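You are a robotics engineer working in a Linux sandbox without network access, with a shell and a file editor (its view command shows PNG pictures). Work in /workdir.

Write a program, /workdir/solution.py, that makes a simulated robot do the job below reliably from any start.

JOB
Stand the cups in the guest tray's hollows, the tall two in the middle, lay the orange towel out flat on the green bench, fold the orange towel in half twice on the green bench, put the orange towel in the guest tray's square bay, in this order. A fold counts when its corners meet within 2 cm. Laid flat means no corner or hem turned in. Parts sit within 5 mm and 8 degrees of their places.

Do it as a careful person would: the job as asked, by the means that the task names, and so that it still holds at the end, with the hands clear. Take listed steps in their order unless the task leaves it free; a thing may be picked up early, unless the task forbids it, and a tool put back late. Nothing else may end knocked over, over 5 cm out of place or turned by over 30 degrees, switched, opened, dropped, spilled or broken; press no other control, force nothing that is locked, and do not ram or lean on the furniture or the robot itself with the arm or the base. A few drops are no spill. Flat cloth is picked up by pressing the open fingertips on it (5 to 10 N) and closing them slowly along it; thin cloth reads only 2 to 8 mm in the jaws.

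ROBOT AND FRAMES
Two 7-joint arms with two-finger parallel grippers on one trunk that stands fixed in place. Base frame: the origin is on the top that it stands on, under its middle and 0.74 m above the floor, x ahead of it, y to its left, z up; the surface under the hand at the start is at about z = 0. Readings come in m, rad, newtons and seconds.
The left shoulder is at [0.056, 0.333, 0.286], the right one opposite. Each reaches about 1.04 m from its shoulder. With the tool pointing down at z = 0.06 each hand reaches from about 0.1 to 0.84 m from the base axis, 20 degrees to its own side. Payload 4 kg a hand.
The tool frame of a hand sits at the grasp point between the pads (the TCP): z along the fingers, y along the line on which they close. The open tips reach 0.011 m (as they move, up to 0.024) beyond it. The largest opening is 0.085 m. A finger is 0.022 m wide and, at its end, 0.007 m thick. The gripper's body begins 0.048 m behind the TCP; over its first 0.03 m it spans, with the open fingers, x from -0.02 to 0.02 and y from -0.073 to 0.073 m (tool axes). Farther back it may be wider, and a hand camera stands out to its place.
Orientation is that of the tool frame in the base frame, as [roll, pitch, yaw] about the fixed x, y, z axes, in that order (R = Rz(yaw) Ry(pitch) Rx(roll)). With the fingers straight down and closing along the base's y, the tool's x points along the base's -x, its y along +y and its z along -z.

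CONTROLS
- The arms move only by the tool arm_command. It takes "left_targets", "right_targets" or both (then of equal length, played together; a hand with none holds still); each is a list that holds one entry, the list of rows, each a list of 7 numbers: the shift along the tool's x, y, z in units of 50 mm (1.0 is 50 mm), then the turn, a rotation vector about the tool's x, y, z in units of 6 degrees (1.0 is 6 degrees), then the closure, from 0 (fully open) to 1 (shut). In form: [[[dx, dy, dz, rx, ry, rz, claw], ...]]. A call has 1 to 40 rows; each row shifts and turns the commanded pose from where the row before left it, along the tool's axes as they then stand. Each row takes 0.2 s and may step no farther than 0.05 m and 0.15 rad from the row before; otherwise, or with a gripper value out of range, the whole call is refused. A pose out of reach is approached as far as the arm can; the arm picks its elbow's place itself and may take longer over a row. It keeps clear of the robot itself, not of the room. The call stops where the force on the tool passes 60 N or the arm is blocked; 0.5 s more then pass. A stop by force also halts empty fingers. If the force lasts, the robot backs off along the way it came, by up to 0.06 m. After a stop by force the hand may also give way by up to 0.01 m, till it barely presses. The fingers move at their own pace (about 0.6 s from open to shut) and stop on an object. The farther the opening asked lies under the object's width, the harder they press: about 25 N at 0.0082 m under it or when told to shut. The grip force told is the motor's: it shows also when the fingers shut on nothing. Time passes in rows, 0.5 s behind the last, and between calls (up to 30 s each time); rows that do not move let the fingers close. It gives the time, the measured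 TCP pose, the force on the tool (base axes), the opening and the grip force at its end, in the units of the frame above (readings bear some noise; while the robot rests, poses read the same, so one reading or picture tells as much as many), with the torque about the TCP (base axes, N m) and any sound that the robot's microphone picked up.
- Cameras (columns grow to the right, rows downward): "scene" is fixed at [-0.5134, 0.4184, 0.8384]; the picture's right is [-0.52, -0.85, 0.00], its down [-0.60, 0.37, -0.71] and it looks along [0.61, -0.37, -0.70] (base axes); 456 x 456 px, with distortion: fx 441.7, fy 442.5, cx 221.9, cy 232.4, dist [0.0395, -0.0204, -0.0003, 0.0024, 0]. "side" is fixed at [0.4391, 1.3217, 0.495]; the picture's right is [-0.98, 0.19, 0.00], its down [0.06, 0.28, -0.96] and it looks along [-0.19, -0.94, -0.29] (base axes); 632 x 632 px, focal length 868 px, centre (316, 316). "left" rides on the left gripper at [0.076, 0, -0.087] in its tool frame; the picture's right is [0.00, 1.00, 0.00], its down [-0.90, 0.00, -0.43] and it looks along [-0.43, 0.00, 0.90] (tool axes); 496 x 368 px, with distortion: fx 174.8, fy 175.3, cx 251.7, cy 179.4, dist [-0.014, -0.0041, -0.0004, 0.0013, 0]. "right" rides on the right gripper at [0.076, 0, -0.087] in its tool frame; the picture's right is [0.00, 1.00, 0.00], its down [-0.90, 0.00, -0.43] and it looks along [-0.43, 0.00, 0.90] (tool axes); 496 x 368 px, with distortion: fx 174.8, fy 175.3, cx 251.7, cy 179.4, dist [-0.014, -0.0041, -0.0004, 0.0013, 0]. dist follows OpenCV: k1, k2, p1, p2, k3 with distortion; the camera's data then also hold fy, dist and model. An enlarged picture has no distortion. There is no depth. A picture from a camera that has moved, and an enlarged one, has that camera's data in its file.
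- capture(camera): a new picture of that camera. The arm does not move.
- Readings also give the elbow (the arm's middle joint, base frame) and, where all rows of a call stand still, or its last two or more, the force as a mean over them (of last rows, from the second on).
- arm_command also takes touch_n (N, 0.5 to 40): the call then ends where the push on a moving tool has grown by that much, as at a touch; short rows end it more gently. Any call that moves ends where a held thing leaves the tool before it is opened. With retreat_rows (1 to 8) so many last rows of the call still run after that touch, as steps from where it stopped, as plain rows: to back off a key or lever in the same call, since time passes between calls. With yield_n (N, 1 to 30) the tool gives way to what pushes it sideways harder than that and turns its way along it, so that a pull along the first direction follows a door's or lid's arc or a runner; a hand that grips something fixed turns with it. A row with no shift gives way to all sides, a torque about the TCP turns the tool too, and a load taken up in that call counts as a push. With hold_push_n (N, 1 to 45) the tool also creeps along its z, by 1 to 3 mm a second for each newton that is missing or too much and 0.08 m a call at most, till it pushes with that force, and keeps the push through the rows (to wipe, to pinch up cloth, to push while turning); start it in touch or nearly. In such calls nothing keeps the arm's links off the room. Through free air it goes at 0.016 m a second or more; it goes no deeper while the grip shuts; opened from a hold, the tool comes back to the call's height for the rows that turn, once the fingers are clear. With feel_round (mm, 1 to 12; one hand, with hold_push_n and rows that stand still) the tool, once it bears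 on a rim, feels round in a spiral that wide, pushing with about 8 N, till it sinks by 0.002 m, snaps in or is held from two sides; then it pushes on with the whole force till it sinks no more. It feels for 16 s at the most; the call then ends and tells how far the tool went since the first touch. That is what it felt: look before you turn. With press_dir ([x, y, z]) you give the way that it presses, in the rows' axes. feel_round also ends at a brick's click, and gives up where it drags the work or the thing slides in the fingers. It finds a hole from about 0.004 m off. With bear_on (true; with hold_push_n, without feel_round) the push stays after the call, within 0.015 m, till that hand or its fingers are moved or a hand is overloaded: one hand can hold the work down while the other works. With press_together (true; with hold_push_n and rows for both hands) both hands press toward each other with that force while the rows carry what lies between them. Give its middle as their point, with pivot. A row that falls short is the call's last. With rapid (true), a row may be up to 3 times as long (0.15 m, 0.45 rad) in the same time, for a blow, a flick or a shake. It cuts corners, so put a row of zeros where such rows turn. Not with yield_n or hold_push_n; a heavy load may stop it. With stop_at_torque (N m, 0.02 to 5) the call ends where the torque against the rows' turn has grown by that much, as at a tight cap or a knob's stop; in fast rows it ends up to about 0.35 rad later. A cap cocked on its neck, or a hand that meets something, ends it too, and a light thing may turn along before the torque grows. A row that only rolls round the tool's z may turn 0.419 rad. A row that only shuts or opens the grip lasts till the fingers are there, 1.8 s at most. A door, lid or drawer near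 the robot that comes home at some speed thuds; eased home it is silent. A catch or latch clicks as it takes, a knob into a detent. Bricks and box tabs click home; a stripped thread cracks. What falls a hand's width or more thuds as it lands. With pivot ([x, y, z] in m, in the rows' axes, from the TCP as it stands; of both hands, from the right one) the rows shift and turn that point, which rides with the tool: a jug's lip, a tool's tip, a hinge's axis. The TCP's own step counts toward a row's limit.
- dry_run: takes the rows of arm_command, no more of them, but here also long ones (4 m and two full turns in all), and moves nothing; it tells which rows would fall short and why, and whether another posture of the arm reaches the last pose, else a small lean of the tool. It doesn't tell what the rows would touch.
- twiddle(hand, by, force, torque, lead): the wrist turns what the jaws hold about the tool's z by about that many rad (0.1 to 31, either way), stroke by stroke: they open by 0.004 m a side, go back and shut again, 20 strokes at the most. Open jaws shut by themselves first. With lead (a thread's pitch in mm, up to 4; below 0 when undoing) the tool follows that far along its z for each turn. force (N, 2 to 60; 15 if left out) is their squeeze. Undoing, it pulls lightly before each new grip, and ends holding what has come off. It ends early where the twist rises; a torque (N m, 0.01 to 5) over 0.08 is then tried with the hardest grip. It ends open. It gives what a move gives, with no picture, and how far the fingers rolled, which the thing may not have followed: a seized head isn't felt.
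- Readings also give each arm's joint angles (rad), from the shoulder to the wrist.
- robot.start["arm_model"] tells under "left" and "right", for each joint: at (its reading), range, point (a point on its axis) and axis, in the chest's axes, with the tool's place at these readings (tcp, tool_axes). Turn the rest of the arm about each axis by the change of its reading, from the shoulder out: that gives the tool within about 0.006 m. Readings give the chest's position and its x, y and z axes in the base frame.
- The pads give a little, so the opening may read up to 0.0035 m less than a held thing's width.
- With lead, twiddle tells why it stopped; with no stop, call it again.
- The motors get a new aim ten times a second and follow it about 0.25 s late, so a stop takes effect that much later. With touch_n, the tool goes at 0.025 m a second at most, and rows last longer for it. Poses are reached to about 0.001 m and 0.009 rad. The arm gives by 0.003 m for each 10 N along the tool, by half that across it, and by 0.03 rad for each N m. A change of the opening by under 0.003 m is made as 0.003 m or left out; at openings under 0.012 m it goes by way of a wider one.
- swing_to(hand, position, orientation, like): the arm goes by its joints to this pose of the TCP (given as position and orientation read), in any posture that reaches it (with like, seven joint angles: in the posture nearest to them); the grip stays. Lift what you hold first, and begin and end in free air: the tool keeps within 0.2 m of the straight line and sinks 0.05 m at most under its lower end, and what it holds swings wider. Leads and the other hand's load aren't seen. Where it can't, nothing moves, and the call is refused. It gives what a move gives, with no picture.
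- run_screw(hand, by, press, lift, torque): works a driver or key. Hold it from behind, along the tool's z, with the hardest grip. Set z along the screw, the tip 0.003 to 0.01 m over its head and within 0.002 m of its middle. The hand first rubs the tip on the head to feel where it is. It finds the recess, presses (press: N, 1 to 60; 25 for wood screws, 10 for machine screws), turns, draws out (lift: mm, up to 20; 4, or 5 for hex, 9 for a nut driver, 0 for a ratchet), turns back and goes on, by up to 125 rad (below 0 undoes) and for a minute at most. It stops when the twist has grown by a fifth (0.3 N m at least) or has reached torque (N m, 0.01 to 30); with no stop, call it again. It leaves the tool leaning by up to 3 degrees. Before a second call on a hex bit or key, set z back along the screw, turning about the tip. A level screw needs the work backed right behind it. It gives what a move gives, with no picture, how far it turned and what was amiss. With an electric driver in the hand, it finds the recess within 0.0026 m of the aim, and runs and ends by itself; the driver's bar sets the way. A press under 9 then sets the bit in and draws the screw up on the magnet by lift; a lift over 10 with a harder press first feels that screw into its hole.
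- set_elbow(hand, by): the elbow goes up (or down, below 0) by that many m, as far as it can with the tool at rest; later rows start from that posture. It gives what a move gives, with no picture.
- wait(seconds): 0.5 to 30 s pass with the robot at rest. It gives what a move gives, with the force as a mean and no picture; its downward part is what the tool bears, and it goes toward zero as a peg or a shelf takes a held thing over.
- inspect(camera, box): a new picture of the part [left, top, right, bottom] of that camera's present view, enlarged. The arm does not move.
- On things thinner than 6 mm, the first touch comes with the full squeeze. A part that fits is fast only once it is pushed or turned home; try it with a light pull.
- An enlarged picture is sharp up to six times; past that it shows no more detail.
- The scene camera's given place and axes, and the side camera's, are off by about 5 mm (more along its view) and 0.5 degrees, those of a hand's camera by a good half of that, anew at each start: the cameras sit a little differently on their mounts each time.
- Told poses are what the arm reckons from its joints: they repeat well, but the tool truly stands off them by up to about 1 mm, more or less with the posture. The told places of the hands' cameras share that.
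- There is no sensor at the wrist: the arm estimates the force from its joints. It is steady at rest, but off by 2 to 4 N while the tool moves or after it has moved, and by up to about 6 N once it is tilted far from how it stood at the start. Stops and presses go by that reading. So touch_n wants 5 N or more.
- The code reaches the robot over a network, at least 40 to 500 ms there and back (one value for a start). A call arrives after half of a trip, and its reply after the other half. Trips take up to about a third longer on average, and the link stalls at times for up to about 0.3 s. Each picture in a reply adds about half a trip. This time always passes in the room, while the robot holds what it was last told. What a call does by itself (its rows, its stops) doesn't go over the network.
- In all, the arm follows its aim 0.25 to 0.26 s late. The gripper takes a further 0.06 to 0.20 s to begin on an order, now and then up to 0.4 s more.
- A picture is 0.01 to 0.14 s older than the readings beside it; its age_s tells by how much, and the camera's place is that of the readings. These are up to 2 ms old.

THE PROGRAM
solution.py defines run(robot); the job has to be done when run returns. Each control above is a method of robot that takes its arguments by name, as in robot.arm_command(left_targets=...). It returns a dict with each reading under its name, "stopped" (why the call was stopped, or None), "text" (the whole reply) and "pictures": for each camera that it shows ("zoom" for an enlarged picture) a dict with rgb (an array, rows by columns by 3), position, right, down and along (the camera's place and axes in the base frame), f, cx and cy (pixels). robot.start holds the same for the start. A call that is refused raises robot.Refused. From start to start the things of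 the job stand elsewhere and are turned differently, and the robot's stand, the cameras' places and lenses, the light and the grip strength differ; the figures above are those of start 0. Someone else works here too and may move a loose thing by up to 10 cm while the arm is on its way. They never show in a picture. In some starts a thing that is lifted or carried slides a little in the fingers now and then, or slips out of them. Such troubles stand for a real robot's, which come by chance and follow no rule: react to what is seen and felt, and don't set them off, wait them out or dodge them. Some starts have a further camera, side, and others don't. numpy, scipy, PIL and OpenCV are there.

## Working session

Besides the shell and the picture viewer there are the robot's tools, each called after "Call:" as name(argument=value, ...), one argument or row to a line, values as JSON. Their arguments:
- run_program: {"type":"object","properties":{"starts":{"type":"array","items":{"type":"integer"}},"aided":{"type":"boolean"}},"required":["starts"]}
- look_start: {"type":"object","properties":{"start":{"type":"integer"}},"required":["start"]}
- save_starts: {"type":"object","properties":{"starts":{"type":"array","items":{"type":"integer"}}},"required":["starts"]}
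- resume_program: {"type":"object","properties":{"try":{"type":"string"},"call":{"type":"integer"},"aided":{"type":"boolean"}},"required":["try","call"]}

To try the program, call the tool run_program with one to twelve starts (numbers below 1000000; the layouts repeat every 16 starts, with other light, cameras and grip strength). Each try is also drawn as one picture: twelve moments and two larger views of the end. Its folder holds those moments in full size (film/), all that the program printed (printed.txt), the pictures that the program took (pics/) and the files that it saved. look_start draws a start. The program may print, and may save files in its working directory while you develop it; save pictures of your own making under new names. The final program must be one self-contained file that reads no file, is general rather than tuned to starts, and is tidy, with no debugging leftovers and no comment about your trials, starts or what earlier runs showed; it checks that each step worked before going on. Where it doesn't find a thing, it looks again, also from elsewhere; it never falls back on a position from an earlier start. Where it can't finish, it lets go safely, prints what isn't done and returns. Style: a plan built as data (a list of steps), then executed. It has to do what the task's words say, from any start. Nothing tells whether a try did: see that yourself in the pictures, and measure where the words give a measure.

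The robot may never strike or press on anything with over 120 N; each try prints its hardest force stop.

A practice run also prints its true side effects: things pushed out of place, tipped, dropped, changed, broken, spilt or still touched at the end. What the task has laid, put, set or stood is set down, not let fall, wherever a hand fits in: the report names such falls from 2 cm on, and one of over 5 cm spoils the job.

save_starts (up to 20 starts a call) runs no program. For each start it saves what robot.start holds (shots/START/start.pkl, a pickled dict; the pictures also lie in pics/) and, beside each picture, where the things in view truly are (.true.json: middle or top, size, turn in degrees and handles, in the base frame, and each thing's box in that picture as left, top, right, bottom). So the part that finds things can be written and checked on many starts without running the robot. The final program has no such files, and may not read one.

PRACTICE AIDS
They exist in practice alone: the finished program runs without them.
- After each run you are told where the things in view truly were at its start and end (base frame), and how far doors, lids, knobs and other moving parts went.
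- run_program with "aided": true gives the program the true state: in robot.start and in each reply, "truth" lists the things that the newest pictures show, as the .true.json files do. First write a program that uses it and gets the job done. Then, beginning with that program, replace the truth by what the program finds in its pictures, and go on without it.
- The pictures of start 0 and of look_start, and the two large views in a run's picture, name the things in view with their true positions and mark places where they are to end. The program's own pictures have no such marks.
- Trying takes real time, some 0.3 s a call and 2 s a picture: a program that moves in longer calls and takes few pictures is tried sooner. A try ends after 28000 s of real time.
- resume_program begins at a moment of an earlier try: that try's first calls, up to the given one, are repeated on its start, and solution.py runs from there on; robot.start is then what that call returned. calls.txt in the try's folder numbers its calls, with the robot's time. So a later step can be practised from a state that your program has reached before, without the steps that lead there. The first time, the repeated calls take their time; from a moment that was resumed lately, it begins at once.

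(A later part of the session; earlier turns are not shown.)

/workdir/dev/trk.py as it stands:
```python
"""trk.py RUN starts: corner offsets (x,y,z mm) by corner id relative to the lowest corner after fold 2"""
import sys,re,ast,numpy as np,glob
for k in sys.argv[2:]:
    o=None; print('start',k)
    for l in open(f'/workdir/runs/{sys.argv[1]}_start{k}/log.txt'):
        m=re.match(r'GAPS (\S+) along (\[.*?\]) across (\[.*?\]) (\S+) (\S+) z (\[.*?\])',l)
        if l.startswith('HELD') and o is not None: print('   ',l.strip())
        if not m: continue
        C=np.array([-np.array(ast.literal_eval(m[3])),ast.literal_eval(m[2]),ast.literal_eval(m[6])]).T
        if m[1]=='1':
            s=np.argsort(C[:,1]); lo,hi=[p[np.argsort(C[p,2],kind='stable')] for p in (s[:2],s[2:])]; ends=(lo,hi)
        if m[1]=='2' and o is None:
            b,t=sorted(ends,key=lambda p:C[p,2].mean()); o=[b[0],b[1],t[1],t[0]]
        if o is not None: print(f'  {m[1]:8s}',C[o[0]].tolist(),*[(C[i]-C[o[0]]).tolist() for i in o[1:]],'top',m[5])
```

Call:
run_program(
  starts=[0,1,3,4,5,6,7,8,9,10,11,13],
  aided=true,
)

```text
start 0: the program ran to its end; ended at 260 s after 85 calls; force stops 0; side effects: none; picture: runs/041_start0/film.png
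truly, at the start (base frame, m): low tasting cup middle [0.213, 0.237, 0.014], turned -147.0 degrees; tall aroma cup middle [0.025, 0.18, 0.025], turned -79.0 degrees; tall aroma cup middle [0.1, 0.132, 0.025], turned 3.0 degrees; low tasting cup middle [0.183, 0.085, 0.014], turned -44.0 degrees; orange towel middle [0.408, -0.195, 0.019], its own corners [[0.423, -0.109, 0.002], [0.378, -0.175, 0.001], [0.329, -0.248, 0.001], [0.531, -0.185, 0.01]], 24% lying open; green bench top [0.345, -0.195, 0.0], turned -90.0 degrees; guest tray's square bay top [0.452, 0.23, 0.006], turned -90.0 degrees; guest tray middle [0.42, 0.23, 0.009], turned -90.0 degrees; red tape gun middle [0.254, 0.552, 0.029], turned 5.0 degrees
truly, at the end (base frame, m): low tasting cup middle [0.213, 0.237, 0.014], turned -147.0 degrees; tall aroma cup middle [0.025, 0.18, 0.025], turned -79.0 degrees; tall aroma cup middle [0.1, 0.132, 0.025], turned 3.0 degrees; low tasting cup middle [0.183, 0.085, 0.014], turned -44.0 degrees; orange towel middle [0.453, 0.225, 0.012], its own corners [[0.403, 0.141, 0.014], [0.399, 0.142, 0.007], [0.405, 0.135, 0.007], [0.408, 0.194, 0.023]], 29% lying open; green bench top [0.345, -0.195, 0.0], turned -90.0 degrees; guest tray's square bay top [0.452, 0.23, 0.006], turned -90.0 degrees; guest tray middle [0.42, 0.23, 0.009], turned -90.0 degrees; folded teal t-shirt middle [0.33, -0.61, 0.031], turned -89.0 degrees; folded teal t-shirt middle [0.34, -0.606, 0.01], turned -91.0 degrees; teal t-shirt middle [0.629, -0.624, 0.032], its own corners (two of the hem, then the upper outer ends) [[0.611, -0.685, 0.007], [0.605, -0.625, 0.006], [0.609, -0.542, 0.006], [0.662, -0.693, 0.006]], the middle of its top edge [0.649, -0.57, 0.011], 22% lying open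; bamboo basket middle [0.62, -0.63, 0.03], turned -90.0 degrees

start 1: the program ran to its end; ended at 198 s after 64 calls; force stops 0; side effects: none; picture: runs/041_start1/film.png
truly, at the start (base frame, m): low tasting cup middle [0.133, 0.248, 0.014], turned -149.0 degrees; tall aroma cup middle [0.181, -0.034, 0.025], turned 55.0 degrees; tall aroma cup middle [0.242, 0.065, 0.025], turned -85.0 degrees; low tasting cup middle [0.092, 0.129, 0.014], turned 173.0 degrees; orange towel middle [0.336, -0.192, 0.019], its own corners [[0.345, -0.106, 0.002], [0.309, -0.172, 0.001], [0.254, -0.239, 0.002], [0.456, -0.179, 0.016]], 23% lying open; green bench top [0.345, -0.195, 0.0], turned -90.0 degrees; guest tray's square bay top [0.452, 0.23, 0.006], turned -90.0 degrees; guest tray middle [0.42, 0.23, 0.009], turned -90.0 degrees; red tape gun middle [0.254, 0.552, 0.029], turned 5.0 degrees
truly, at the end (base frame, m): low tasting cup middle [0.133, 0.248, 0.014], turned -149.0 degrees; tall aroma cup middle [0.181, -0.034, 0.025], turned 55.0 degrees; tall aroma cup middle [0.241, 0.074, 0.025], turned -67.0 degrees; low tasting cup middle [0.092, 0.129, 0.014], turned 173.0 degrees; orange towel middle [0.453, 0.238, 0.013], its own corners [[0.497, 0.202, 0.034], [0.514, 0.164, 0.007], [0.521, 0.164, 0.013], [0.494, 0.171, 0.016]], 28% lying open; green bench top [0.345, -0.195, 0.0], turned -90.0 degrees; guest tray's square bay top [0.452, 0.23, 0.006], turned -90.0 degrees; guest tray middle [0.42, 0.23, 0.009], turned -90.0 degrees; folded teal t-shirt middle [0.33, -0.61, 0.031], turned -89.0 degrees; folded teal t-shirt middle [0.34, -0.606, 0.01], turned -91.0 degrees; teal t-shirt middle [0.629, -0.624, 0.032], its own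 corners (two of the hem, then the upper outer ends) [[0.611, -0.685, 0.007], [0.605, -0.625, 0.006], [0.609, -0.542, 0.006], [0.662, -0.693, 0.006]], the middle of its top edge [0.649, -0.57, 0.011], 22% lying open; bamboo basket middle [0.62, -0.63, 0.03], turned -90.0 degrees

start 3: the program ran to its end; ended at 196 s after 65 calls; force stops 0; side effects: none; picture: runs/041_start3/film.png
truly, at the start (base frame, m): low tasting cup middle [0.157, 0.306, 0.014], turned 104.0 degrees; tall aroma cup middle [0.23, 0.166, 0.025], turned 24.0 degrees; tall aroma cup middle [0.235, 0.059, 0.025], turned -28.0 degrees; low tasting cup middle [0.072, 0.091, 0.014], turned -93.0 degrees; orange towel middle [0.428, -0.257, 0.017], its own corners [[0.43, -0.169, 0.003], [0.402, -0.239, 0.001], [0.343, -0.33, 0.004], [0.536, -0.221, 0.013]], 25% lying open; green bench top [0.345, -0.195, 0.0], turned -90.0 degrees; guest tray's square bay top [0.452, 0.23, 0.006], turned -90.0 degrees; guest tray middle [0.42, 0.23, 0.009], turned -90.0 degrees; red tape gun middle [0.253, 0.552, 0.029], turned 5.0 degrees; leaflet middle [0.603, 0.775, 0.133], turned -90.0 degrees
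truly, at the end (base frame, m): low tasting cup middle [0.157, 0.306, 0.014], turned 104.0 degrees; tall aroma cup middle [0.23, 0.166, 0.025], turned 24.0 degrees; tall aroma cup middle [0.235, 0.06, 0.025], turned -25.0 degrees; low tasting cup middle [0.072, 0.091, 0.014], turned -93.0 degrees; orange towel middle [0.463, 0.232, 0.012], its own corners [[0.515, 0.178, 0.019], [0.532, 0.17, 0.007], [0.536, 0.171, 0.008], [0.528, 0.169, 0.011]], 26% lying open; green bench top [0.345, -0.195, 0.0], turned -90.0 degrees; guest tray's square bay top [0.452, 0.23, 0.006], turned -90.0 degrees; guest tray middle [0.42, 0.23, 0.009], turned -90.0 degrees; folded teal t-shirt middle [0.33, -0.61, 0.031], turned -89.0 degrees; folded teal t-shirt middle [0.34, -0.606, 0.01], turned -91.0 degrees; teal t-shirt middle [0.629, -0.624, 0.032], its own corners (two of the hem, then the upper outer ends) [[0.611, -0.685, 0.007], [0.606, -0.625, 0.006], [0.609, -0.542, 0.006], [0.662, -0.693, 0.006]], the middle of its top edge [0.649, -0.57, 0.011], 22% lying open; bamboo basket middle [0.62, -0.63, 0.03], turned -90.0 degrees

start 4: the program ran to its end; ended at 173 s after 64 calls; force stops 0; side effects: none; picture: runs/041_start4/film.png
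truly, at the start (base frame, m): low tasting cup middle [0.155, 0.342, 0.014], turned 88.0 degrees; tall aroma cup middle [0.181, 0.006, 0.025], turned 109.0 degrees; tall aroma cup middle [0.198, 0.269, 0.025], turned -162.0 degrees; low tasting cup middle [0.084, 0.056, 0.014], turned 172.0 degrees; orange towel middle [0.407, -0.25, 0.018], its own corners [[0.402, -0.143, 0.001], [0.374, -0.229, 0.001], [0.336, -0.345, 0.019], [0.503, -0.209, 0.019]], 24% lying open; green bench top [0.345, -0.195, 0.0], turned -90.0 degrees; guest tray's square bay top [0.452, 0.23, 0.006], turned -90.0 degrees; guest tray middle [0.42, 0.23, 0.009], turned -90.0 degrees; red tape gun middle [0.253, 0.552, 0.029], turned 5.0 degrees
truly, at the end (base frame, m): low tasting cup middle [0.155, 0.342, 0.014], turned 88.0 degrees; tall aroma cup middle [0.181, 0.006, 0.025], turned 109.0 degrees; tall aroma cup middle [0.198, 0.269, 0.025], turned -162.0 degrees; low tasting cup middle [0.084, 0.056, 0.014], turned 172.0 degrees; orange towel middle [0.455, 0.227, 0.01], its own corners [[0.523, 0.172, 0.016], [0.513, 0.156, 0.007], [0.517, 0.155, 0.008], [0.518, 0.16, 0.011]], 26% lying open; green bench top [0.345, -0.195, 0.0], turned -90.0 degrees; guest tray's square bay top [0.452, 0.23, 0.006], turned -90.0 degrees; guest tray middle [0.42, 0.23, 0.009], turned -90.0 degrees; folded teal t-shirt middle [0.33, -0.61, 0.031], turned -89.0 degrees; folded teal t-shirt middle [0.34, -0.606, 0.01], turned -91.0 degrees; teal t-shirt middle [0.629, -0.624, 0.032], its own corners (two of the hem, then the upper outer ends) [[0.611, -0.685, 0.007], [0.606, -0.625, 0.006], [0.609, -0.542, 0.006], [0.662, -0.693, 0.006]], the middle of its top edge [0.649, -0.57, 0.011], 22% lying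 open; bamboo basket middle [0.62, -0.63, 0.03], turned -90.0 degrees

start 5: the program ran to its end; ended at 191 s after 64 calls; force stops 0; side effects: none; picture: runs/041_start5/film.png
truly, at the start (base frame, m): low tasting cup middle [0.167, 0.231, 0.014], turned -67.0 degrees; tall aroma cup middle [0.241, 0.295, 0.025], turned -156.0 degrees; tall aroma cup middle [0.087, 0.063, 0.025], turned 104.0 degrees; low tasting cup middle [0.18, 0.015, 0.014], turned -177.0 degrees; orange towel middle [0.436, -0.2, 0.017], its own corners [[0.408, -0.12, 0.002], [0.406, -0.193, 0.001], [0.377, -0.263, 0.002], [0.547, -0.145, 0.017]], 24% lying open; green bench top [0.345, -0.195, 0.0], turned -90.0 degrees; guest tray's square bay top [0.452, 0.23, 0.006], turned -90.0 degrees; guest tray middle [0.42, 0.23, 0.009], turned -90.0 degrees; red tape gun middle [0.253, 0.552, 0.029], turned 5.0 degrees
truly, at the end (base frame, m): low tasting cup middle [0.167, 0.231, 0.014], turned -67.0 degrees; tall aroma cup middle [0.241, 0.295, 0.025], turned -156.0 degrees; tall aroma cup middle [0.087, 0.063, 0.025], turned 104.0 degrees; low tasting cup middle [0.18, 0.015, 0.014], turned -177.0 degrees; orange towel middle [0.455, 0.234, 0.012], its own corners [[0.533, 0.218, 0.013], [0.527, 0.166, 0.007], [0.532, 0.171, 0.007], [0.523, 0.18, 0.011]], 29% lying open; green bench top [0.345, -0.195, 0.0], turned -90.0 degrees; guest tray's square bay top [0.452, 0.23, 0.006], turned -90.0 degrees; guest tray middle [0.42, 0.23, 0.009], turned -90.0 degrees; folded teal t-shirt middle [0.33, -0.61, 0.031], turned -89.0 degrees; folded teal t-shirt middle [0.34, -0.606, 0.01], turned -91.0 degrees; teal t-shirt middle [0.629, -0.624, 0.032], its own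 corners (two of the hem, then the upper outer ends) [[0.611, -0.685, 0.007], [0.606, -0.625, 0.006], [0.609, -0.542, 0.006], [0.662, -0.693, 0.006]], the middle of its top edge [0.649, -0.57, 0.011], 22% lying open; bamboo basket middle [0.62, -0.63, 0.03], turned -90.0 degrees

start 6: the program ran to its end; ended at 279 s after 105 calls; force stops 0; side effects: none; picture: runs/041_start6/film.png
truly, at the start (base frame, m): low tasting cup middle [0.107, -0.014, 0.014], turned 161.0 degrees; tall aroma cup middle [0.186, 0.227, 0.025], turned 178.0 degrees; tall aroma cup middle [0.198, 0.129, 0.025], turned 159.0 degrees; low tasting cup middle [0.073, 0.232, 0.014], turned -43.0 degrees; orange towel middle [0.369, -0.172, 0.018], its own corners [[0.337, -0.09, 0.007], [0.342, -0.167, 0.001], [0.315, -0.268, 0.002], [0.453, -0.103, 0.011]], 24% lying open; green bench top [0.295, -0.195, 0.0], turned -90.0 degrees; guest tray's square bay top [0.402, 0.23, 0.006], turned -90.0 degrees; guest tray middle [0.37, 0.23, 0.009], turned -90.0 degrees
truly, at the end (base frame, m): low tasting cup middle [0.107, -0.014, 0.014], turned 161.0 degrees; tall aroma cup middle [0.186, 0.227, 0.025], turned 178.0 degrees; tall aroma cup middle [0.198, 0.129, 0.025], turned 159.0 degrees; low tasting cup middle [0.073, 0.232, 0.014], turned -43.0 degrees; orange towel middle [0.404, 0.233, 0.012], its own corners [[0.347, 0.163, 0.012], [0.344, 0.158, 0.011], [0.336, 0.158, 0.007], [0.343, 0.192, 0.022]], 27% lying open; green bench top [0.295, -0.195, 0.0], turned -90.0 degrees; guest tray's square bay top [0.402, 0.23, 0.006], turned -90.0 degrees; guest tray middle [0.37, 0.23, 0.009], turned -90.0 degrees; folded teal t-shirt middle [0.28, -0.61,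 0.031], turned -89.0 degrees; folded teal t-shirt middle [0.29, -0.606, 0.01], turned -91.0 degrees; teal t-shirt middle [0.579, -0.624, 0.032], its own corners (two of the hem, then the upper outer ends) [[0.561, -0.685, 0.007], [0.555, -0.625, 0.006], [0.559, -0.542, 0.006], [0.612, -0.693, 0.006]], the middle of its top edge [0.599, -0.57, 0.011], 22% lying open; bamboo basket middle [0.57, -0.63, 0.03], turned -90.0 degrees; red tape gun middle [0.204, 0.552, 0.029], turned 5.0 degrees

start 7: the program ran to its end; ended at 183 s after 65 calls; force stops 0; side effects: none; picture: runs/041_start7/film.png
truly, at the start (base frame, m): low tasting cup middle [0.118, 0.148, 0.014], turned 64.0 degrees; tall aroma cup middle [0.139, 0.065, 0.025], turned -74.0 degrees; tall aroma cup middle [0.193, 0.358, 0.025], turned 88.0 degrees; low tasting cup middle [0.233, 0.195, 0.014], turned 130.0 degrees; orange towel middle [0.408, -0.29, 0.015], its own corners [[0.433, -0.204, 0.003], [0.386, -0.268, 0.001], [0.307, -0.343, 0.002], [0.514, -0.266, 0.001]], 25% lying open; green bench top [0.345, -0.195, 0.0], turned -90.0 degrees; guest tray's square bay top [0.452, 0.23, 0.006], turned -90.0 degrees; guest tray middle [0.42, 0.23, 0.009], turned -90.0 degrees; red tape gun middle [0.253, 0.552, 0.029], turned 5.0 degrees
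truly, at the end (base frame, m): low tasting cup middle [0.118, 0.148, 0.014], turned 64.0 degrees; tall aroma cup middle [0.139, 0.065, 0.025], turned -74.0 degrees; tall aroma cup middle [0.193, 0.358, 0.025], turned 88.0 degrees; low tasting cup middle [0.233, 0.195, 0.014], turned 130.0 degrees; orange towel middle [0.457, 0.252, 0.012], its own corners [[0.534, 0.207, 0.01], [0.516, 0.188, 0.007], [0.519, 0.198, 0.008], [0.518, 0.171, 0.01]], 28% lying open; green bench top [0.345, -0.195, 0.0], turned -90.0 degrees; guest tray's square bay top [0.452, 0.23, 0.006], turned -90.0 degrees; guest tray middle [0.42, 0.23, 0.009], turned -90.0 degrees; folded teal t-shirt middle [0.33, -0.61, 0.031], turned -89.0 degrees; folded teal t-shirt middle [0.34, -0.606, 0.01], turned -91.0 degrees; teal t-shirt middle [0.629, -0.624, 0.032], its own corners (two of the hem, then the upper outer ends) [[0.611, -0.685, 0.007], [0.606, -0.625, 0.006], [0.609, -0.542, 0.006], [0.662, -0.693, 0.006]], the middle of its top edge [0.649, -0.57, 0.011], 22% lying open; bamboo basket middle [0.62, -0.63, 0.03], turned -90.0 degrees

start 8: the program ran to its end; ended at 193 s after 65 calls; force stops 0; side effects: none; picture: runs/041_start8/film.png
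truly, at the start (base frame, m): low tasting cup middle [0.143, 0.087, 0.014], turned -16.0 degrees; tall aroma cup middle [0.12, 0.219, 0.025], turned -80.0 degrees; tall aroma cup middle [0.179, -0.005, 0.025], turned 155.0 degrees; low tasting cup middle [0.161, 0.307, 0.014], turned 129.0 degrees; orange towel middle [0.356, -0.185, 0.018], its own corners [[0.305, -0.062, 0.001], [0.328, -0.16, 0.001], [0.296, -0.224, 0.001], [0.478, -0.173, 0.006]], 25% lying open; green bench top [0.345, -0.195, 0.0], turned -90.0 degrees; guest tray's square bay top [0.452, 0.23, 0.006], turned -90.0 degrees; guest tray middle [0.42, 0.23, 0.009], turned -90.0 degrees; red tape gun middle [0.254, 0.552, 0.029], turned 5.0 degrees
truly, at the end (base frame, m): low tasting cup middle [0.143, 0.087, 0.014], turned -16.0 degrees; tall aroma cup middle [0.12, 0.219, 0.025], turned -80.0 degrees; tall aroma cup middle [0.179, -0.005, 0.025], turned 155.0 degrees; low tasting cup middle [0.161, 0.307, 0.014], turned 129.0 degrees; orange towel middle [0.456, 0.24, 0.011], its own corners [[0.526, 0.203, 0.013], [0.512, 0.16, 0.009], [0.513, 0.16, 0.011], [0.51, 0.174, 0.019]], 27% lying open; green bench top [0.345, -0.195, 0.0], turned -90.0 degrees; guest tray's square bay top [0.452, 0.23, 0.006], turned -90.0 degrees; guest tray middle [0.42, 0.23, 0.009], turned -90.0 degrees; folded teal t-shirt middle [0.33, -0.61, 0.031], turned -89.0 degrees; folded teal t-shirt middle [0.34, -0.606, 0.01], turned -91.0 degrees; teal t-shirt middle [0.629, -0.624, 0.032], its own corners (two of the hem, then the upper outer ends) [[0.611, -0.685, 0.007], [0.605, -0.625, 0.006], [0.609, -0.542, 0.006], [0.662, -0.693, 0.006]], the middle of its top edge [0.649, -0.57, 0.011], 22% lying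 open; bamboo basket middle [0.62, -0.63, 0.03], turned -90.0 degrees

start 9: the program ran to its end; ended at 227 s after 76 calls; force stops 0; side effects: none; picture: runs/041_start9/film.png
truly, at the start (base frame, m): low tasting cup middle [0.191, 0.261, 0.014], turned -74.0 degrees; tall aroma cup middle [0.0, 0.462, 0.025], turned 96.0 degrees; tall aroma cup middle [0.106, 0.231, 0.025], turned -10.0 degrees; low tasting cup middle [0.168, 0.39, 0.014], turned 50.0 degrees; orange towel middle [0.414, -0.021, 0.017], its own corners [[0.418, 0.065, 0.002], [0.388, -0.004, 0.001], [0.332, -0.101, 0.004], [0.522, 0.005, 0.018]], 23% lying open; green bench top [0.295, -0.045, 0.0], turned -90.0 degrees; guest tray's square bay top [0.402, 0.38, 0.006], turned -90.0 degrees; red tape gun middle [0.204, 0.702, 0.029], turned 5.0 degrees; guest tray middle [0.37, 0.38, 0.009], turned -90.0 degrees; leaflet middle [0.554, 0.925, 0.133], turned -90.0 degrees
truly, at the end (base frame, m): low tasting cup middle [0.191, 0.261, 0.014], turned -74.0 degrees; tall aroma cup middle [0.0, 0.462, 0.025], turned 96.0 degrees; tall aroma cup middle [0.106, 0.231, 0.025], turned -10.0 degrees; low tasting cup middle [0.168, 0.39, 0.014], turned 50.0 degrees; orange towel middle [0.399, 0.382, 0.011], its own corners [[0.459, 0.335, 0.03], [0.458, 0.309, 0.007], [0.457, 0.307, 0.011], [0.454, 0.314, 0.019]], 26% lying open; green bench top [0.295, -0.045, 0.0], turned -90.0 degrees; guest tray's square bay top [0.402, 0.38, 0.006], turned -90.0 degrees; guest tray middle [0.37, 0.38, 0.009], turned -90.0 degrees; folded teal t-shirt middle [0.28, -0.46, 0.031], turned -89.0 degrees; folded teal t-shirt middle [0.29, -0.456, 0.01], turned -91.0 degrees; teal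 t-shirt middle [0.579, -0.474, 0.032], its own corners (two of the hem, then the upper outer ends) [[0.561, -0.535, 0.007], [0.555, -0.475, 0.006], [0.559, -0.392, 0.006], [0.612, -0.543, 0.006]], the middle of its top edge [0.599, -0.42, 0.011], 22% lying open; bamboo basket middle [0.57, -0.48, 0.03], turned -90.0 degrees

start 10: the program ran to its end; ended at 176 s after 64 calls; force stops 0; side effects: none; picture: runs/041_start10/film.png
truly, at the start (base frame, m): low tasting cup middle [0.24, 0.305, 0.014], turned 94.0 degrees; tall aroma cup middle [0.233, 0.245, 0.025], turned -179.0 degrees; tall aroma cup middle [0.215, 0.121, 0.025], turned -152.0 degrees; low tasting cup middle [0.048, 0.151, 0.014], turned 37.0 degrees; orange towel middle [0.375, -0.149, 0.015], its own corners [[0.401, -0.065, 0.002], [0.353, -0.127, 0.001], [0.272, -0.215, 0.001], [0.48, -0.139, 0.002]], 24% lying open; green bench top [0.345, -0.195, 0.0], turned -90.0 degrees; guest tray's square bay top [0.452, 0.23, 0.006], turned -90.0 degrees; guest tray middle [0.42, 0.23, 0.009], turned -90.0 degrees
truly, at the end (base frame, m): low tasting cup middle [0.24, 0.305, 0.014], turned 94.0 degrees; tall aroma cup middle [0.233, 0.245, 0.025], turned -179.0 degrees; tall aroma cup middle [0.215, 0.121, 0.025], turned -152.0 degrees; low tasting cup middle [0.048, 0.151, 0.014], turned 37.0 degrees; orange towel middle [0.453, 0.217, 0.011], its own corners [[0.531, 0.198, 0.013], [0.516, 0.138, 0.007], [0.519, 0.137, 0.012], [0.513, 0.157, 0.012]], 30% lying open; green bench top [0.345, -0.195, 0.0], turned -90.0 degrees; guest tray's square bay top [0.452, 0.23, 0.006], turned -90.0 degrees; guest tray middle [0.42, 0.23, 0.009], turned -90.0 degrees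; folded teal t-shirt middle [0.33, -0.61, 0.031], turned -89.0 degrees; folded teal t-shirt middle [0.34, -0.606, 0.01], turned -91.0 degrees; teal t-shirt middle [0.629, -0.624, 0.032], its own corners (two of the hem, then the upper outer ends) [[0.611, -0.685, 0.007], [0.605, -0.625, 0.006], [0.609, -0.542, 0.006], [0.662, -0.693, 0.006]], the middle of its top edge [0.649, -0.57, 0.011], 22% lying open; bamboo basket middle [0.62, -0.63, 0.03], turned -90.0 degrees

start 11: the program ran to its end; ended at 198 s after 64 calls; force stops 0; side effects: none; picture: runs/041_start11/film.png
truly, at the start (base frame, m): low tasting cup middle [0.223, 0.268, 0.014], turned 44.0 degrees; tall aroma cup middle [0.183, 0.14, 0.025], turned 34.0 degrees; tall aroma cup middle [0.124, 0.246, 0.025], turned -144.0 degrees; low tasting cup middle [0.176, 0.352, 0.014], turned 161.0 degrees; orange towel middle [0.395, -0.206, 0.016], its own corners [[0.389, -0.121, 0.002], [0.363, -0.194, 0.001], [0.32, -0.302, 0.004], [0.495, -0.159, 0.002]], 25% lying open; green bench top [0.345, -0.145, 0.0], turned -90.0 degrees; guest tray's square bay top [0.452, 0.28, 0.006], turned -90.0 degrees; guest tray middle [0.42, 0.28, 0.009], turned -90.0 degrees; red tape gun middle [0.254, 0.602, 0.029], turned 5.0 degrees
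truly, at the end (base frame, m): low tasting cup middle [0.223, 0.268, 0.014], turned 44.0 degrees; tall aroma cup middle [0.183, 0.14, 0.025], turned 34.0 degrees; tall aroma cup middle [0.124, 0.246, 0.025], turned -144.0 degrees; low tasting cup middle [0.176, 0.352, 0.014], turned 161.0 degrees; orange towel middle [0.451, 0.29, 0.012], its own corners [[0.516, 0.244, 0.016], [0.512, 0.214, 0.007], [0.513, 0.217, 0.009], [0.507, 0.223, 0.016]], 27% lying open; green bench top [0.345, -0.145, 0.0], turned -90.0 degrees; guest tray's square bay top [0.452, 0.28, 0.006], turned -90.0 degrees; guest tray middle [0.42, 0.28, 0.009], turned -90.0 degrees; folded teal t-shirt middle [0.33, -0.56, 0.031], turned -89.0 degrees; folded teal t-shirt middle [0.34, -0.556, 0.01], turned -91.0 degrees; teal t-shirt middle [0.629, -0.574, 0.032], its own corners (two of the hem, then the upper outer ends) [[0.611, -0.635, 0.007], [0.605, -0.575, 0.006], [0.609, -0.492, 0.006], [0.662, -0.643, 0.006]], the middle of its top edge [0.649, -0.52, 0.011], 22% lying open; bamboo basket middle [0.62, -0.58, 0.03], turned -90.0 degrees

start 13: the program ran to its end; ended at 186 s after 64 calls; force stops 0; side effects: none; picture: runs/041_start13/film.png
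truly, at the start (base frame, m): low tasting cup middle [0.24, 0.276, 0.014], turned 13.0 degrees; tall aroma cup middle [0.108, 0.136, 0.025], turned 127.0 degrees; tall aroma cup middle [0.174, 0.03, 0.025], turned 34.0 degrees; low tasting cup middle [0.16, 0.224, 0.014], turned 24.0 degrees; orange towel middle [0.418, -0.179, 0.018], its own corners [[0.454, -0.099, 0.002], [0.402, -0.154, 0.001], [0.318, -0.194, 0.003], [0.532, -0.206, 0.01]], 22% lying open; green bench top [0.345, -0.195, 0.0], turned -90.0 degrees; guest tray's square bay top [0.452, 0.23, 0.006], turned -90.0 degrees; guest tray middle [0.42, 0.23, 0.009], turned -90.0 degrees; red tape gun middle [0.254, 0.552, 0.029], turned 5.0 degrees
truly, at the end (base frame, m): low tasting cup middle [0.24, 0.276, 0.014], turned 13.0 degrees; tall aroma cup middle [0.108, 0.136, 0.025], turned 127.0 degrees; tall aroma cup middle [0.174, 0.03, 0.025], turned 34.0 degrees; low tasting cup middle [0.16, 0.224, 0.014], turned 24.0 degrees; orange towel middle [0.457, 0.23, 0.011], its own corners [[0.53, 0.201, 0.019], [0.515, 0.146, 0.007], [0.516, 0.154, 0.012], [0.517, 0.166, 0.014]], 28% lying open; green bench top [0.345, -0.195, 0.0], turned -90.0 degrees; guest tray's square bay top [0.452, 0.23, 0.006], turned -90.0 degrees; guest tray middle [0.42, 0.23, 0.009], turned -90.0 degrees; folded teal t-shirt middle [0.33, -0.61, 0.031], turned -89.0 degrees; folded teal t-shirt middle [0.34, -0.606, 0.01], turned -91.0 degrees; teal t-shirt middle [0.629, -0.624, 0.032], its own corners (two of the hem, then the upper outer ends) [[0.611, -0.685, 0.007], [0.605, -0.625, 0.006], [0.609, -0.542, 0.006], [0.662, -0.693, 0.006]], the middle of its top edge [0.649, -0.57, 0.011], 22% lying open; bamboo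 basket middle [0.62, -0.63, 0.03], turned -90.0 degrees
```

```bash
cd /workdir; python3 dev/rs.py 5 380 041 | cut -c1-170; python3 dev/trk.py 041 0 1 3 4 5 6 7 8 9 10 11 13; grep -h TOUCH runs/041*/log.txt | head -12
```

```text
041_start0 H3.5/0.0 H2.0/7.0 H2.3/2.3 H2.3/2.3 H2.3/2.3 1=8(z14) VAR 0.042 H3.9 pinched=9(z30) up=23(z96) laid=88(z47) free=44(z42) 2=27(z36) [-4,5,0 -8,0,8 13,10,21] VAR
041_start1 H3.7/2.2 H2.2/2.2 H2.2/2.2 1=9(z15) VAR 0.05 H3.3 pinched=33(z40) up=36(z107) laid=81(z51) free=43(z38) 2=37(z35) [-2,6,6 2,-20,9 19,-19,23] VAR 0.05 H10.4 pin
041_start3 H2.8/2.0 H2.0/2.4 H2.0/2.0 1=6(z14) VAR 0.05 H3.2 pinched=25(z32) up=25(z100) laid=79(z45) free=39(z38) 2=26(z32) [-11,-5,0 0,5,2 -11,-18,5] VAR 0.036 H3.2 pin
041_start4 H3.6/2.4 H2.4/2.4 H1.9/1.9 1=13(z13) VAR 0.042 H4.8 pinched=35(z39) up=21(z99) laid=77(z53) free=22(z26) 2=12(z18) [0,6,1 0,6,3 2,1,12] VAR 0.05 H10.3 pinched=
041_start5 H4.4/1.3 H2.3/2.7 H2.3/2.3 1=14(z15) VAR 0.05 H3.2 pinched=27(z41) up=31(z109) laid=84(z54) free=32(z38) 2=17(z21) [2,6,0 0,0,2 9,1,14] VAR 0.05 H9.7 pinched=1
041_start6 H3.6/2.0 H2.4/1.5 H2.4/2.4 H2.4/2.4 H2.4/2.4 H2.4/0.0 H2.4/2.0 1=13(z14) VAR 0.042 H3.6 pinched=34(z31) up=41(z97) laid=91(z46) free=79(z42) 2=19(z24) [-1,8,4 
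041_start7 H4.8/2.0 H2.4/2.4 H2.0/2.4 1=6(z16) VAR 0.05 H4.0 pinched=8(z34) up=6(z100) laid=74(z46) free=61(z28) 2=27(z18) [0,4,2 -26,5,2 -16,3,4] VAR 0.036 H3.6 pinched=
041_start8 H2.7/2.3 H2.3/2.3 H2.3/2.3 1=8(z14) VAR 0.042 H3.5 pinched=22(z30) up=26(z97) laid=73(z43) free=14(z20) 2=12(z20) [-4,4,1 -4,3,5 -3,4,11] VAR 0.05 H3.9 pinched
041_start9 H2.3/1.7 H3.3/3.3 H2.3/2.3 H2.3/2.3 1=11(z14) VAR 0.05 H3.6 pinched=10(z34) up=28(z102) laid=88(z43) free=48(z30) 2=34(z28) [-2,-2,3 1,-5,18 20,-2,27] VAR 0.05
041_start10 H3.5/2.5 H2.5/2.5 H2.5/2.5 1=7(z15) VAR 0.042 H3.2 pinched=22(z30) up=38(z97) laid=78(z48) free=44(z37) 2=14(z18) [-2,5,3 6,-2,7 9,-2,9] VAR 0.036 H10.5 pinch
041_start11 H3.6/2.0 H2.3/2.3 H2.3/2.3 1=8(z14) VAR 0.05 H4.4 pinched=15(z37) up=14(z102) laid=77(z47) free=16(z24) 2=11(z21) [-2,4,1 -5,1,8 1,-2,10] VAR 0.036 H4.0 pinch
041_start13 H8.9/2.2 H2.2/3.0 H2.2/2.2 1=10(z14) VAR 0.05 H5.2 pinched=22(z33) up=20(z101) laid=85(z45) free=21(z21) 2=14(z20) [0,4,2 -2,1,5 7,-3,12] VAR 0.05 H10.7 pinch
start 0
  2        [377, -217, 1] [-5, 4, 0] [5, 17, 21] [-5, -4, 8] top 0.036
    HELD [0.009]
  pinched  [376, -220, 1] [-6, 4, 0] [4, 18, 21] [-6, -4, 8] top 0.035
  lifted   [403, -48, 1] [-7, 3, 0] [6, 31, 18] [-5, 3, 8] top 0.067
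  laid     [404, 133, 7] [-5, 6, 0] [8, 36, 18] [-1, 5, 8] top 0.037
  bay      [405, 135, 7] [-6, 7, 0] [3, 59, 16] [-2, 6, 7] top 0.041
start 1
  2        [487, -257, 1] [6, -2, 6] [-20, 2, 9] [-19, 19, 23] top 0.035
    HELD [0.0104]
  pinched  [488, -261, 1] [6, -2, 6] [-20, 0, 9] [-19, 18, 23] top 0.032
  lifted   [516, -22, 1] [6, -2, 5] [-20, 0, 8] [-17, 15, 19] top 0.068
  laid     [514, 164, 7] [7, 0, 6] [-19, 4, 10] [-16, 23, 23] top 0.039
  bay      [514, 164, 7] [7, 0, 6] [-20, 7, 9] [-17, 38, 27] top 0.042
start 3
  2        [482, -213, 1] [5, 0, 2] [-5, -11, 0] [-18, -11, 5] top 0.032
    HELD [0.0032]
  pinched  [484, -216, 1] [5, 0, 1] [-5, -11, 1] [-17, -7, 8] top 0.041
  lifted   [529, -26, 1] [4, 0, 1] [-4, -6, 4] [-18, 0, 10] top 0.064
  laid     [532, 170, 7] [4, 2, 1] [-4, -1, 4] [-18, 5, 11] top 0.049
  bay      [532, 170, 7] [4, 1, 1] [-4, -1, 4] [-17, 8, 12] top 0.043
start 4
  2        [482, -218, 1] [6, 0, 1] [6, 0, 3] [1, 2, 12] top 0.018
    HELD [0.0103]
  pinched  [478, -224, 1] [6, -1, 1] [6, -1, 2] [1, 0, 10] top 0.027
  lifted   [511, -30, 1] [6, -1, 1] [6, -1, 3] [8, 9, 8] top 0.069
  laid     [513, 155, 7] [4, -1, 1] [5, 4, 4] [10, 16, 9] top 0.038
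  bay      [513, 156, 7] [4, -1, 1] [5, 4, 4] [10, 16, 9] top 0.022
start 5
  2        [481, -218, 1] [6, 2, 0] [0, 0, 2] [1, 9, 14] top 0.021
    HELD [0.0097]
  pinched  [485, -223, 1] [6, 3, 0] [1, 1, 1] [1, 10, 13] top 0.03
  lifted   [526, -21, 1] [5, 4, 0] [2, 1, 1] [3, 18, 6] top 0.073
  laid     [527, 166, 7] [5, 6, 0] [0, 4, 2] [3, 25, 10] top 0.043
  bay      [527, 166, 7] [5, 5, 0] [-4, 14, 4] [6, 52, 6] top 0.034
start 6
  2        [358, -222, 1] [8, -1, 4] [10, -2, 5] [14, 6, 12] top 0.024
    HELD [0.01]
  pinched  [358, -228, 1] [8, 0, 4] [10, -2, 5] [10, 8, 10] top 0.026
  lifted   [336, -38, 1] [9, -1, 4] [10, -2, 5] [10, 9, 11] top 0.053
  laid     [336, 157, 7] [8, 0, 4] [9, -1, 5] [7, 12, 11] top 0.036
  bay      [336, 158, 7] [8, 0, 4] [11, 5, 5] [7, 34, 15] top 0.037
start 7
  2        [485, -202, 1] [4, 0, 2] [5, -26, 2] [3, -16, 4] top 0.018
    HELD [0.0036]
  pinched  [485, -201, 1] [5, -1, 2] [5, -29, 2] [3, -18, 4] top 0.033
  lifted   [517, -8, 1] [4, 0, 2] [5, -27, 2] [3, -17, 4] top 0.063
  laid     [516, 185, 7] [3, 10, 2] [3, -18, 1] [4, -7, 3] top 0.045
  bay      [516, 188, 7] [3, 10, 1] [2, -17, 3] [18, 19, 3] top 0.029
start 8
  2        [483, -211, 2] [4, -4, 1] [3, -4, 5] [4, -3, 11] top 0.02
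    HELD [0.0039]
  pinched  [473, -224, 2] [3, -4, 1] [2, -3, 5] [4, 0, 10] top 0.032
  lifted   [515, -21, 1] [3, -4, 1] [3, 0, 4] [4, 4, 9] top 0.077
  laid     [512, 159, 8] [2, 0, 2] [1, 6, 6] [4, 12, 10] top 0.044
  bay      [512, 160, 9] [1, 0, 2] [-2, 14, 10] [14, 43, 4] top 0.028
start 9
  2        [462, -165, 1] [-2, -2, 3] [-5, 1, 18] [-2, 20, 27] top 0.028
    HELD [0.0033]
  pinched  [463, -165, 1] [-1, -2, 4] [-6, 0, 18] [-2, 19, 27] top 0.029
  lifted   [460, 126, 1] [0, -3, 3] [-5, 0, 15] [-2, 18, 25] top 0.074
  laid     [458, 309, 7] [0, -1, 3] [-4, 5, 13] [0, 25, 23] top 0.04
  bay      [458, 309, 7] [-1, -2, 4] [-4, 5, 12] [1, 26, 23] top 0.03
start 10
  2        [483, -219, 1] [5, -2, 3] [-2, 6, 7] [-2, 9, 9] top 0.018
    HELD [0.0105]
  pinched  [488, -220, 1] [4, -1, 1] [-2, 5, 5] [-3, 8, 7] top 0.027
  lifted   [513, -55, 1] [4, -2, 3] [-1, 14, 6] [8, 35, 8] top 0.053
  laid     [516, 138, 7] [3, -1, 5] [-2, 19, 5] [8, 44, 8] top 0.037
  bay      [516, 138, 7] [3, -1, 5] [-3, 19, 5] [15, 60, 6] top 0.029
start 11
  2        [489, -161, 2] [-4, 2, -1] [-3, -3, 7] [-6, 3, 9] top 0.021
    HELD [0.004]
  pinched  [488, -161, 2] [-3, 3, -1] [-4, -3, 7] [-6, 4, 8] top 0.032
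  lifted   [514, 17, 2] [-3, 3, -1] [-7, 0, 6] [-6, 6, 8] top 0.063
  laid     [513, 214, 8] [-1, -2, -1] [-6, 3, 7] [-4, 9, 10] top 0.044
  bay      [513, 217, 9] [-1, -3, -2] [-6, 6, 7] [3, 27, 7] top 0.028
start 13
  2        [482, -214, 1] [4, 0, 2] [1, -2, 5] [-3, 7, 12] top 0.02
    HELD [0.0107]
  pinched  [486, -219, 1] [3, -1, 1] [0, -4, 5] [0, 8, 10] top 0.033
  lifted   [517, -34, 2] [3, 1, 1] [2, 1, 7] [5, 20, 8] top 0.071
  laid     [515, 145, 7] [2, 8, 5] [4, 14, 8] [8, 36, 11] top 0.043
  bay      [515, 146, 7] [1, 8, 5] [2, 20, 7] [15, 55, 12] top 0.026
TOUCH 0.0012 -0.019 -0.0226 [-1.2, 1.1, 5.2]
TOUCH 0.0027 -0.0393 -0.0416 [-0.8, 0.4, 3.6]
TOUCH 0.0012 -0.0169 -0.0226 [-2.1, -0.4, 5.5]
TOUCH 0.0025 0.0393 0.0436 [-2.6, 0.1, 4.2]
TOUCH 0.001 -0.019 -0.0246 [-2.5, 0.5, 6.0]
TOUCH 0.0024 0.0393 0.0416 [-1.5, 0.9, 5.9]
TOUCH 0.0014 -0.0169 -0.0176 [-0.4, 3.2, 4.7]
TOUCH 0.0025 0.0393 0.0416 [0.0, 0.1, 4.5]
TOUCH 0.0009 -0.0169 -0.0196 [-0.2, -0.1, 6.2]
TOUCH 0.0024 0.0393 0.0416 [-0.3, -1.7, 5.4]
TOUCH 0.0007 -0.0169 -0.0196 [2.1, 1.5, 5.7]
TOUCH 0.0023 0.0393 0.0456 [1.0, -0.2, 6.2]
```

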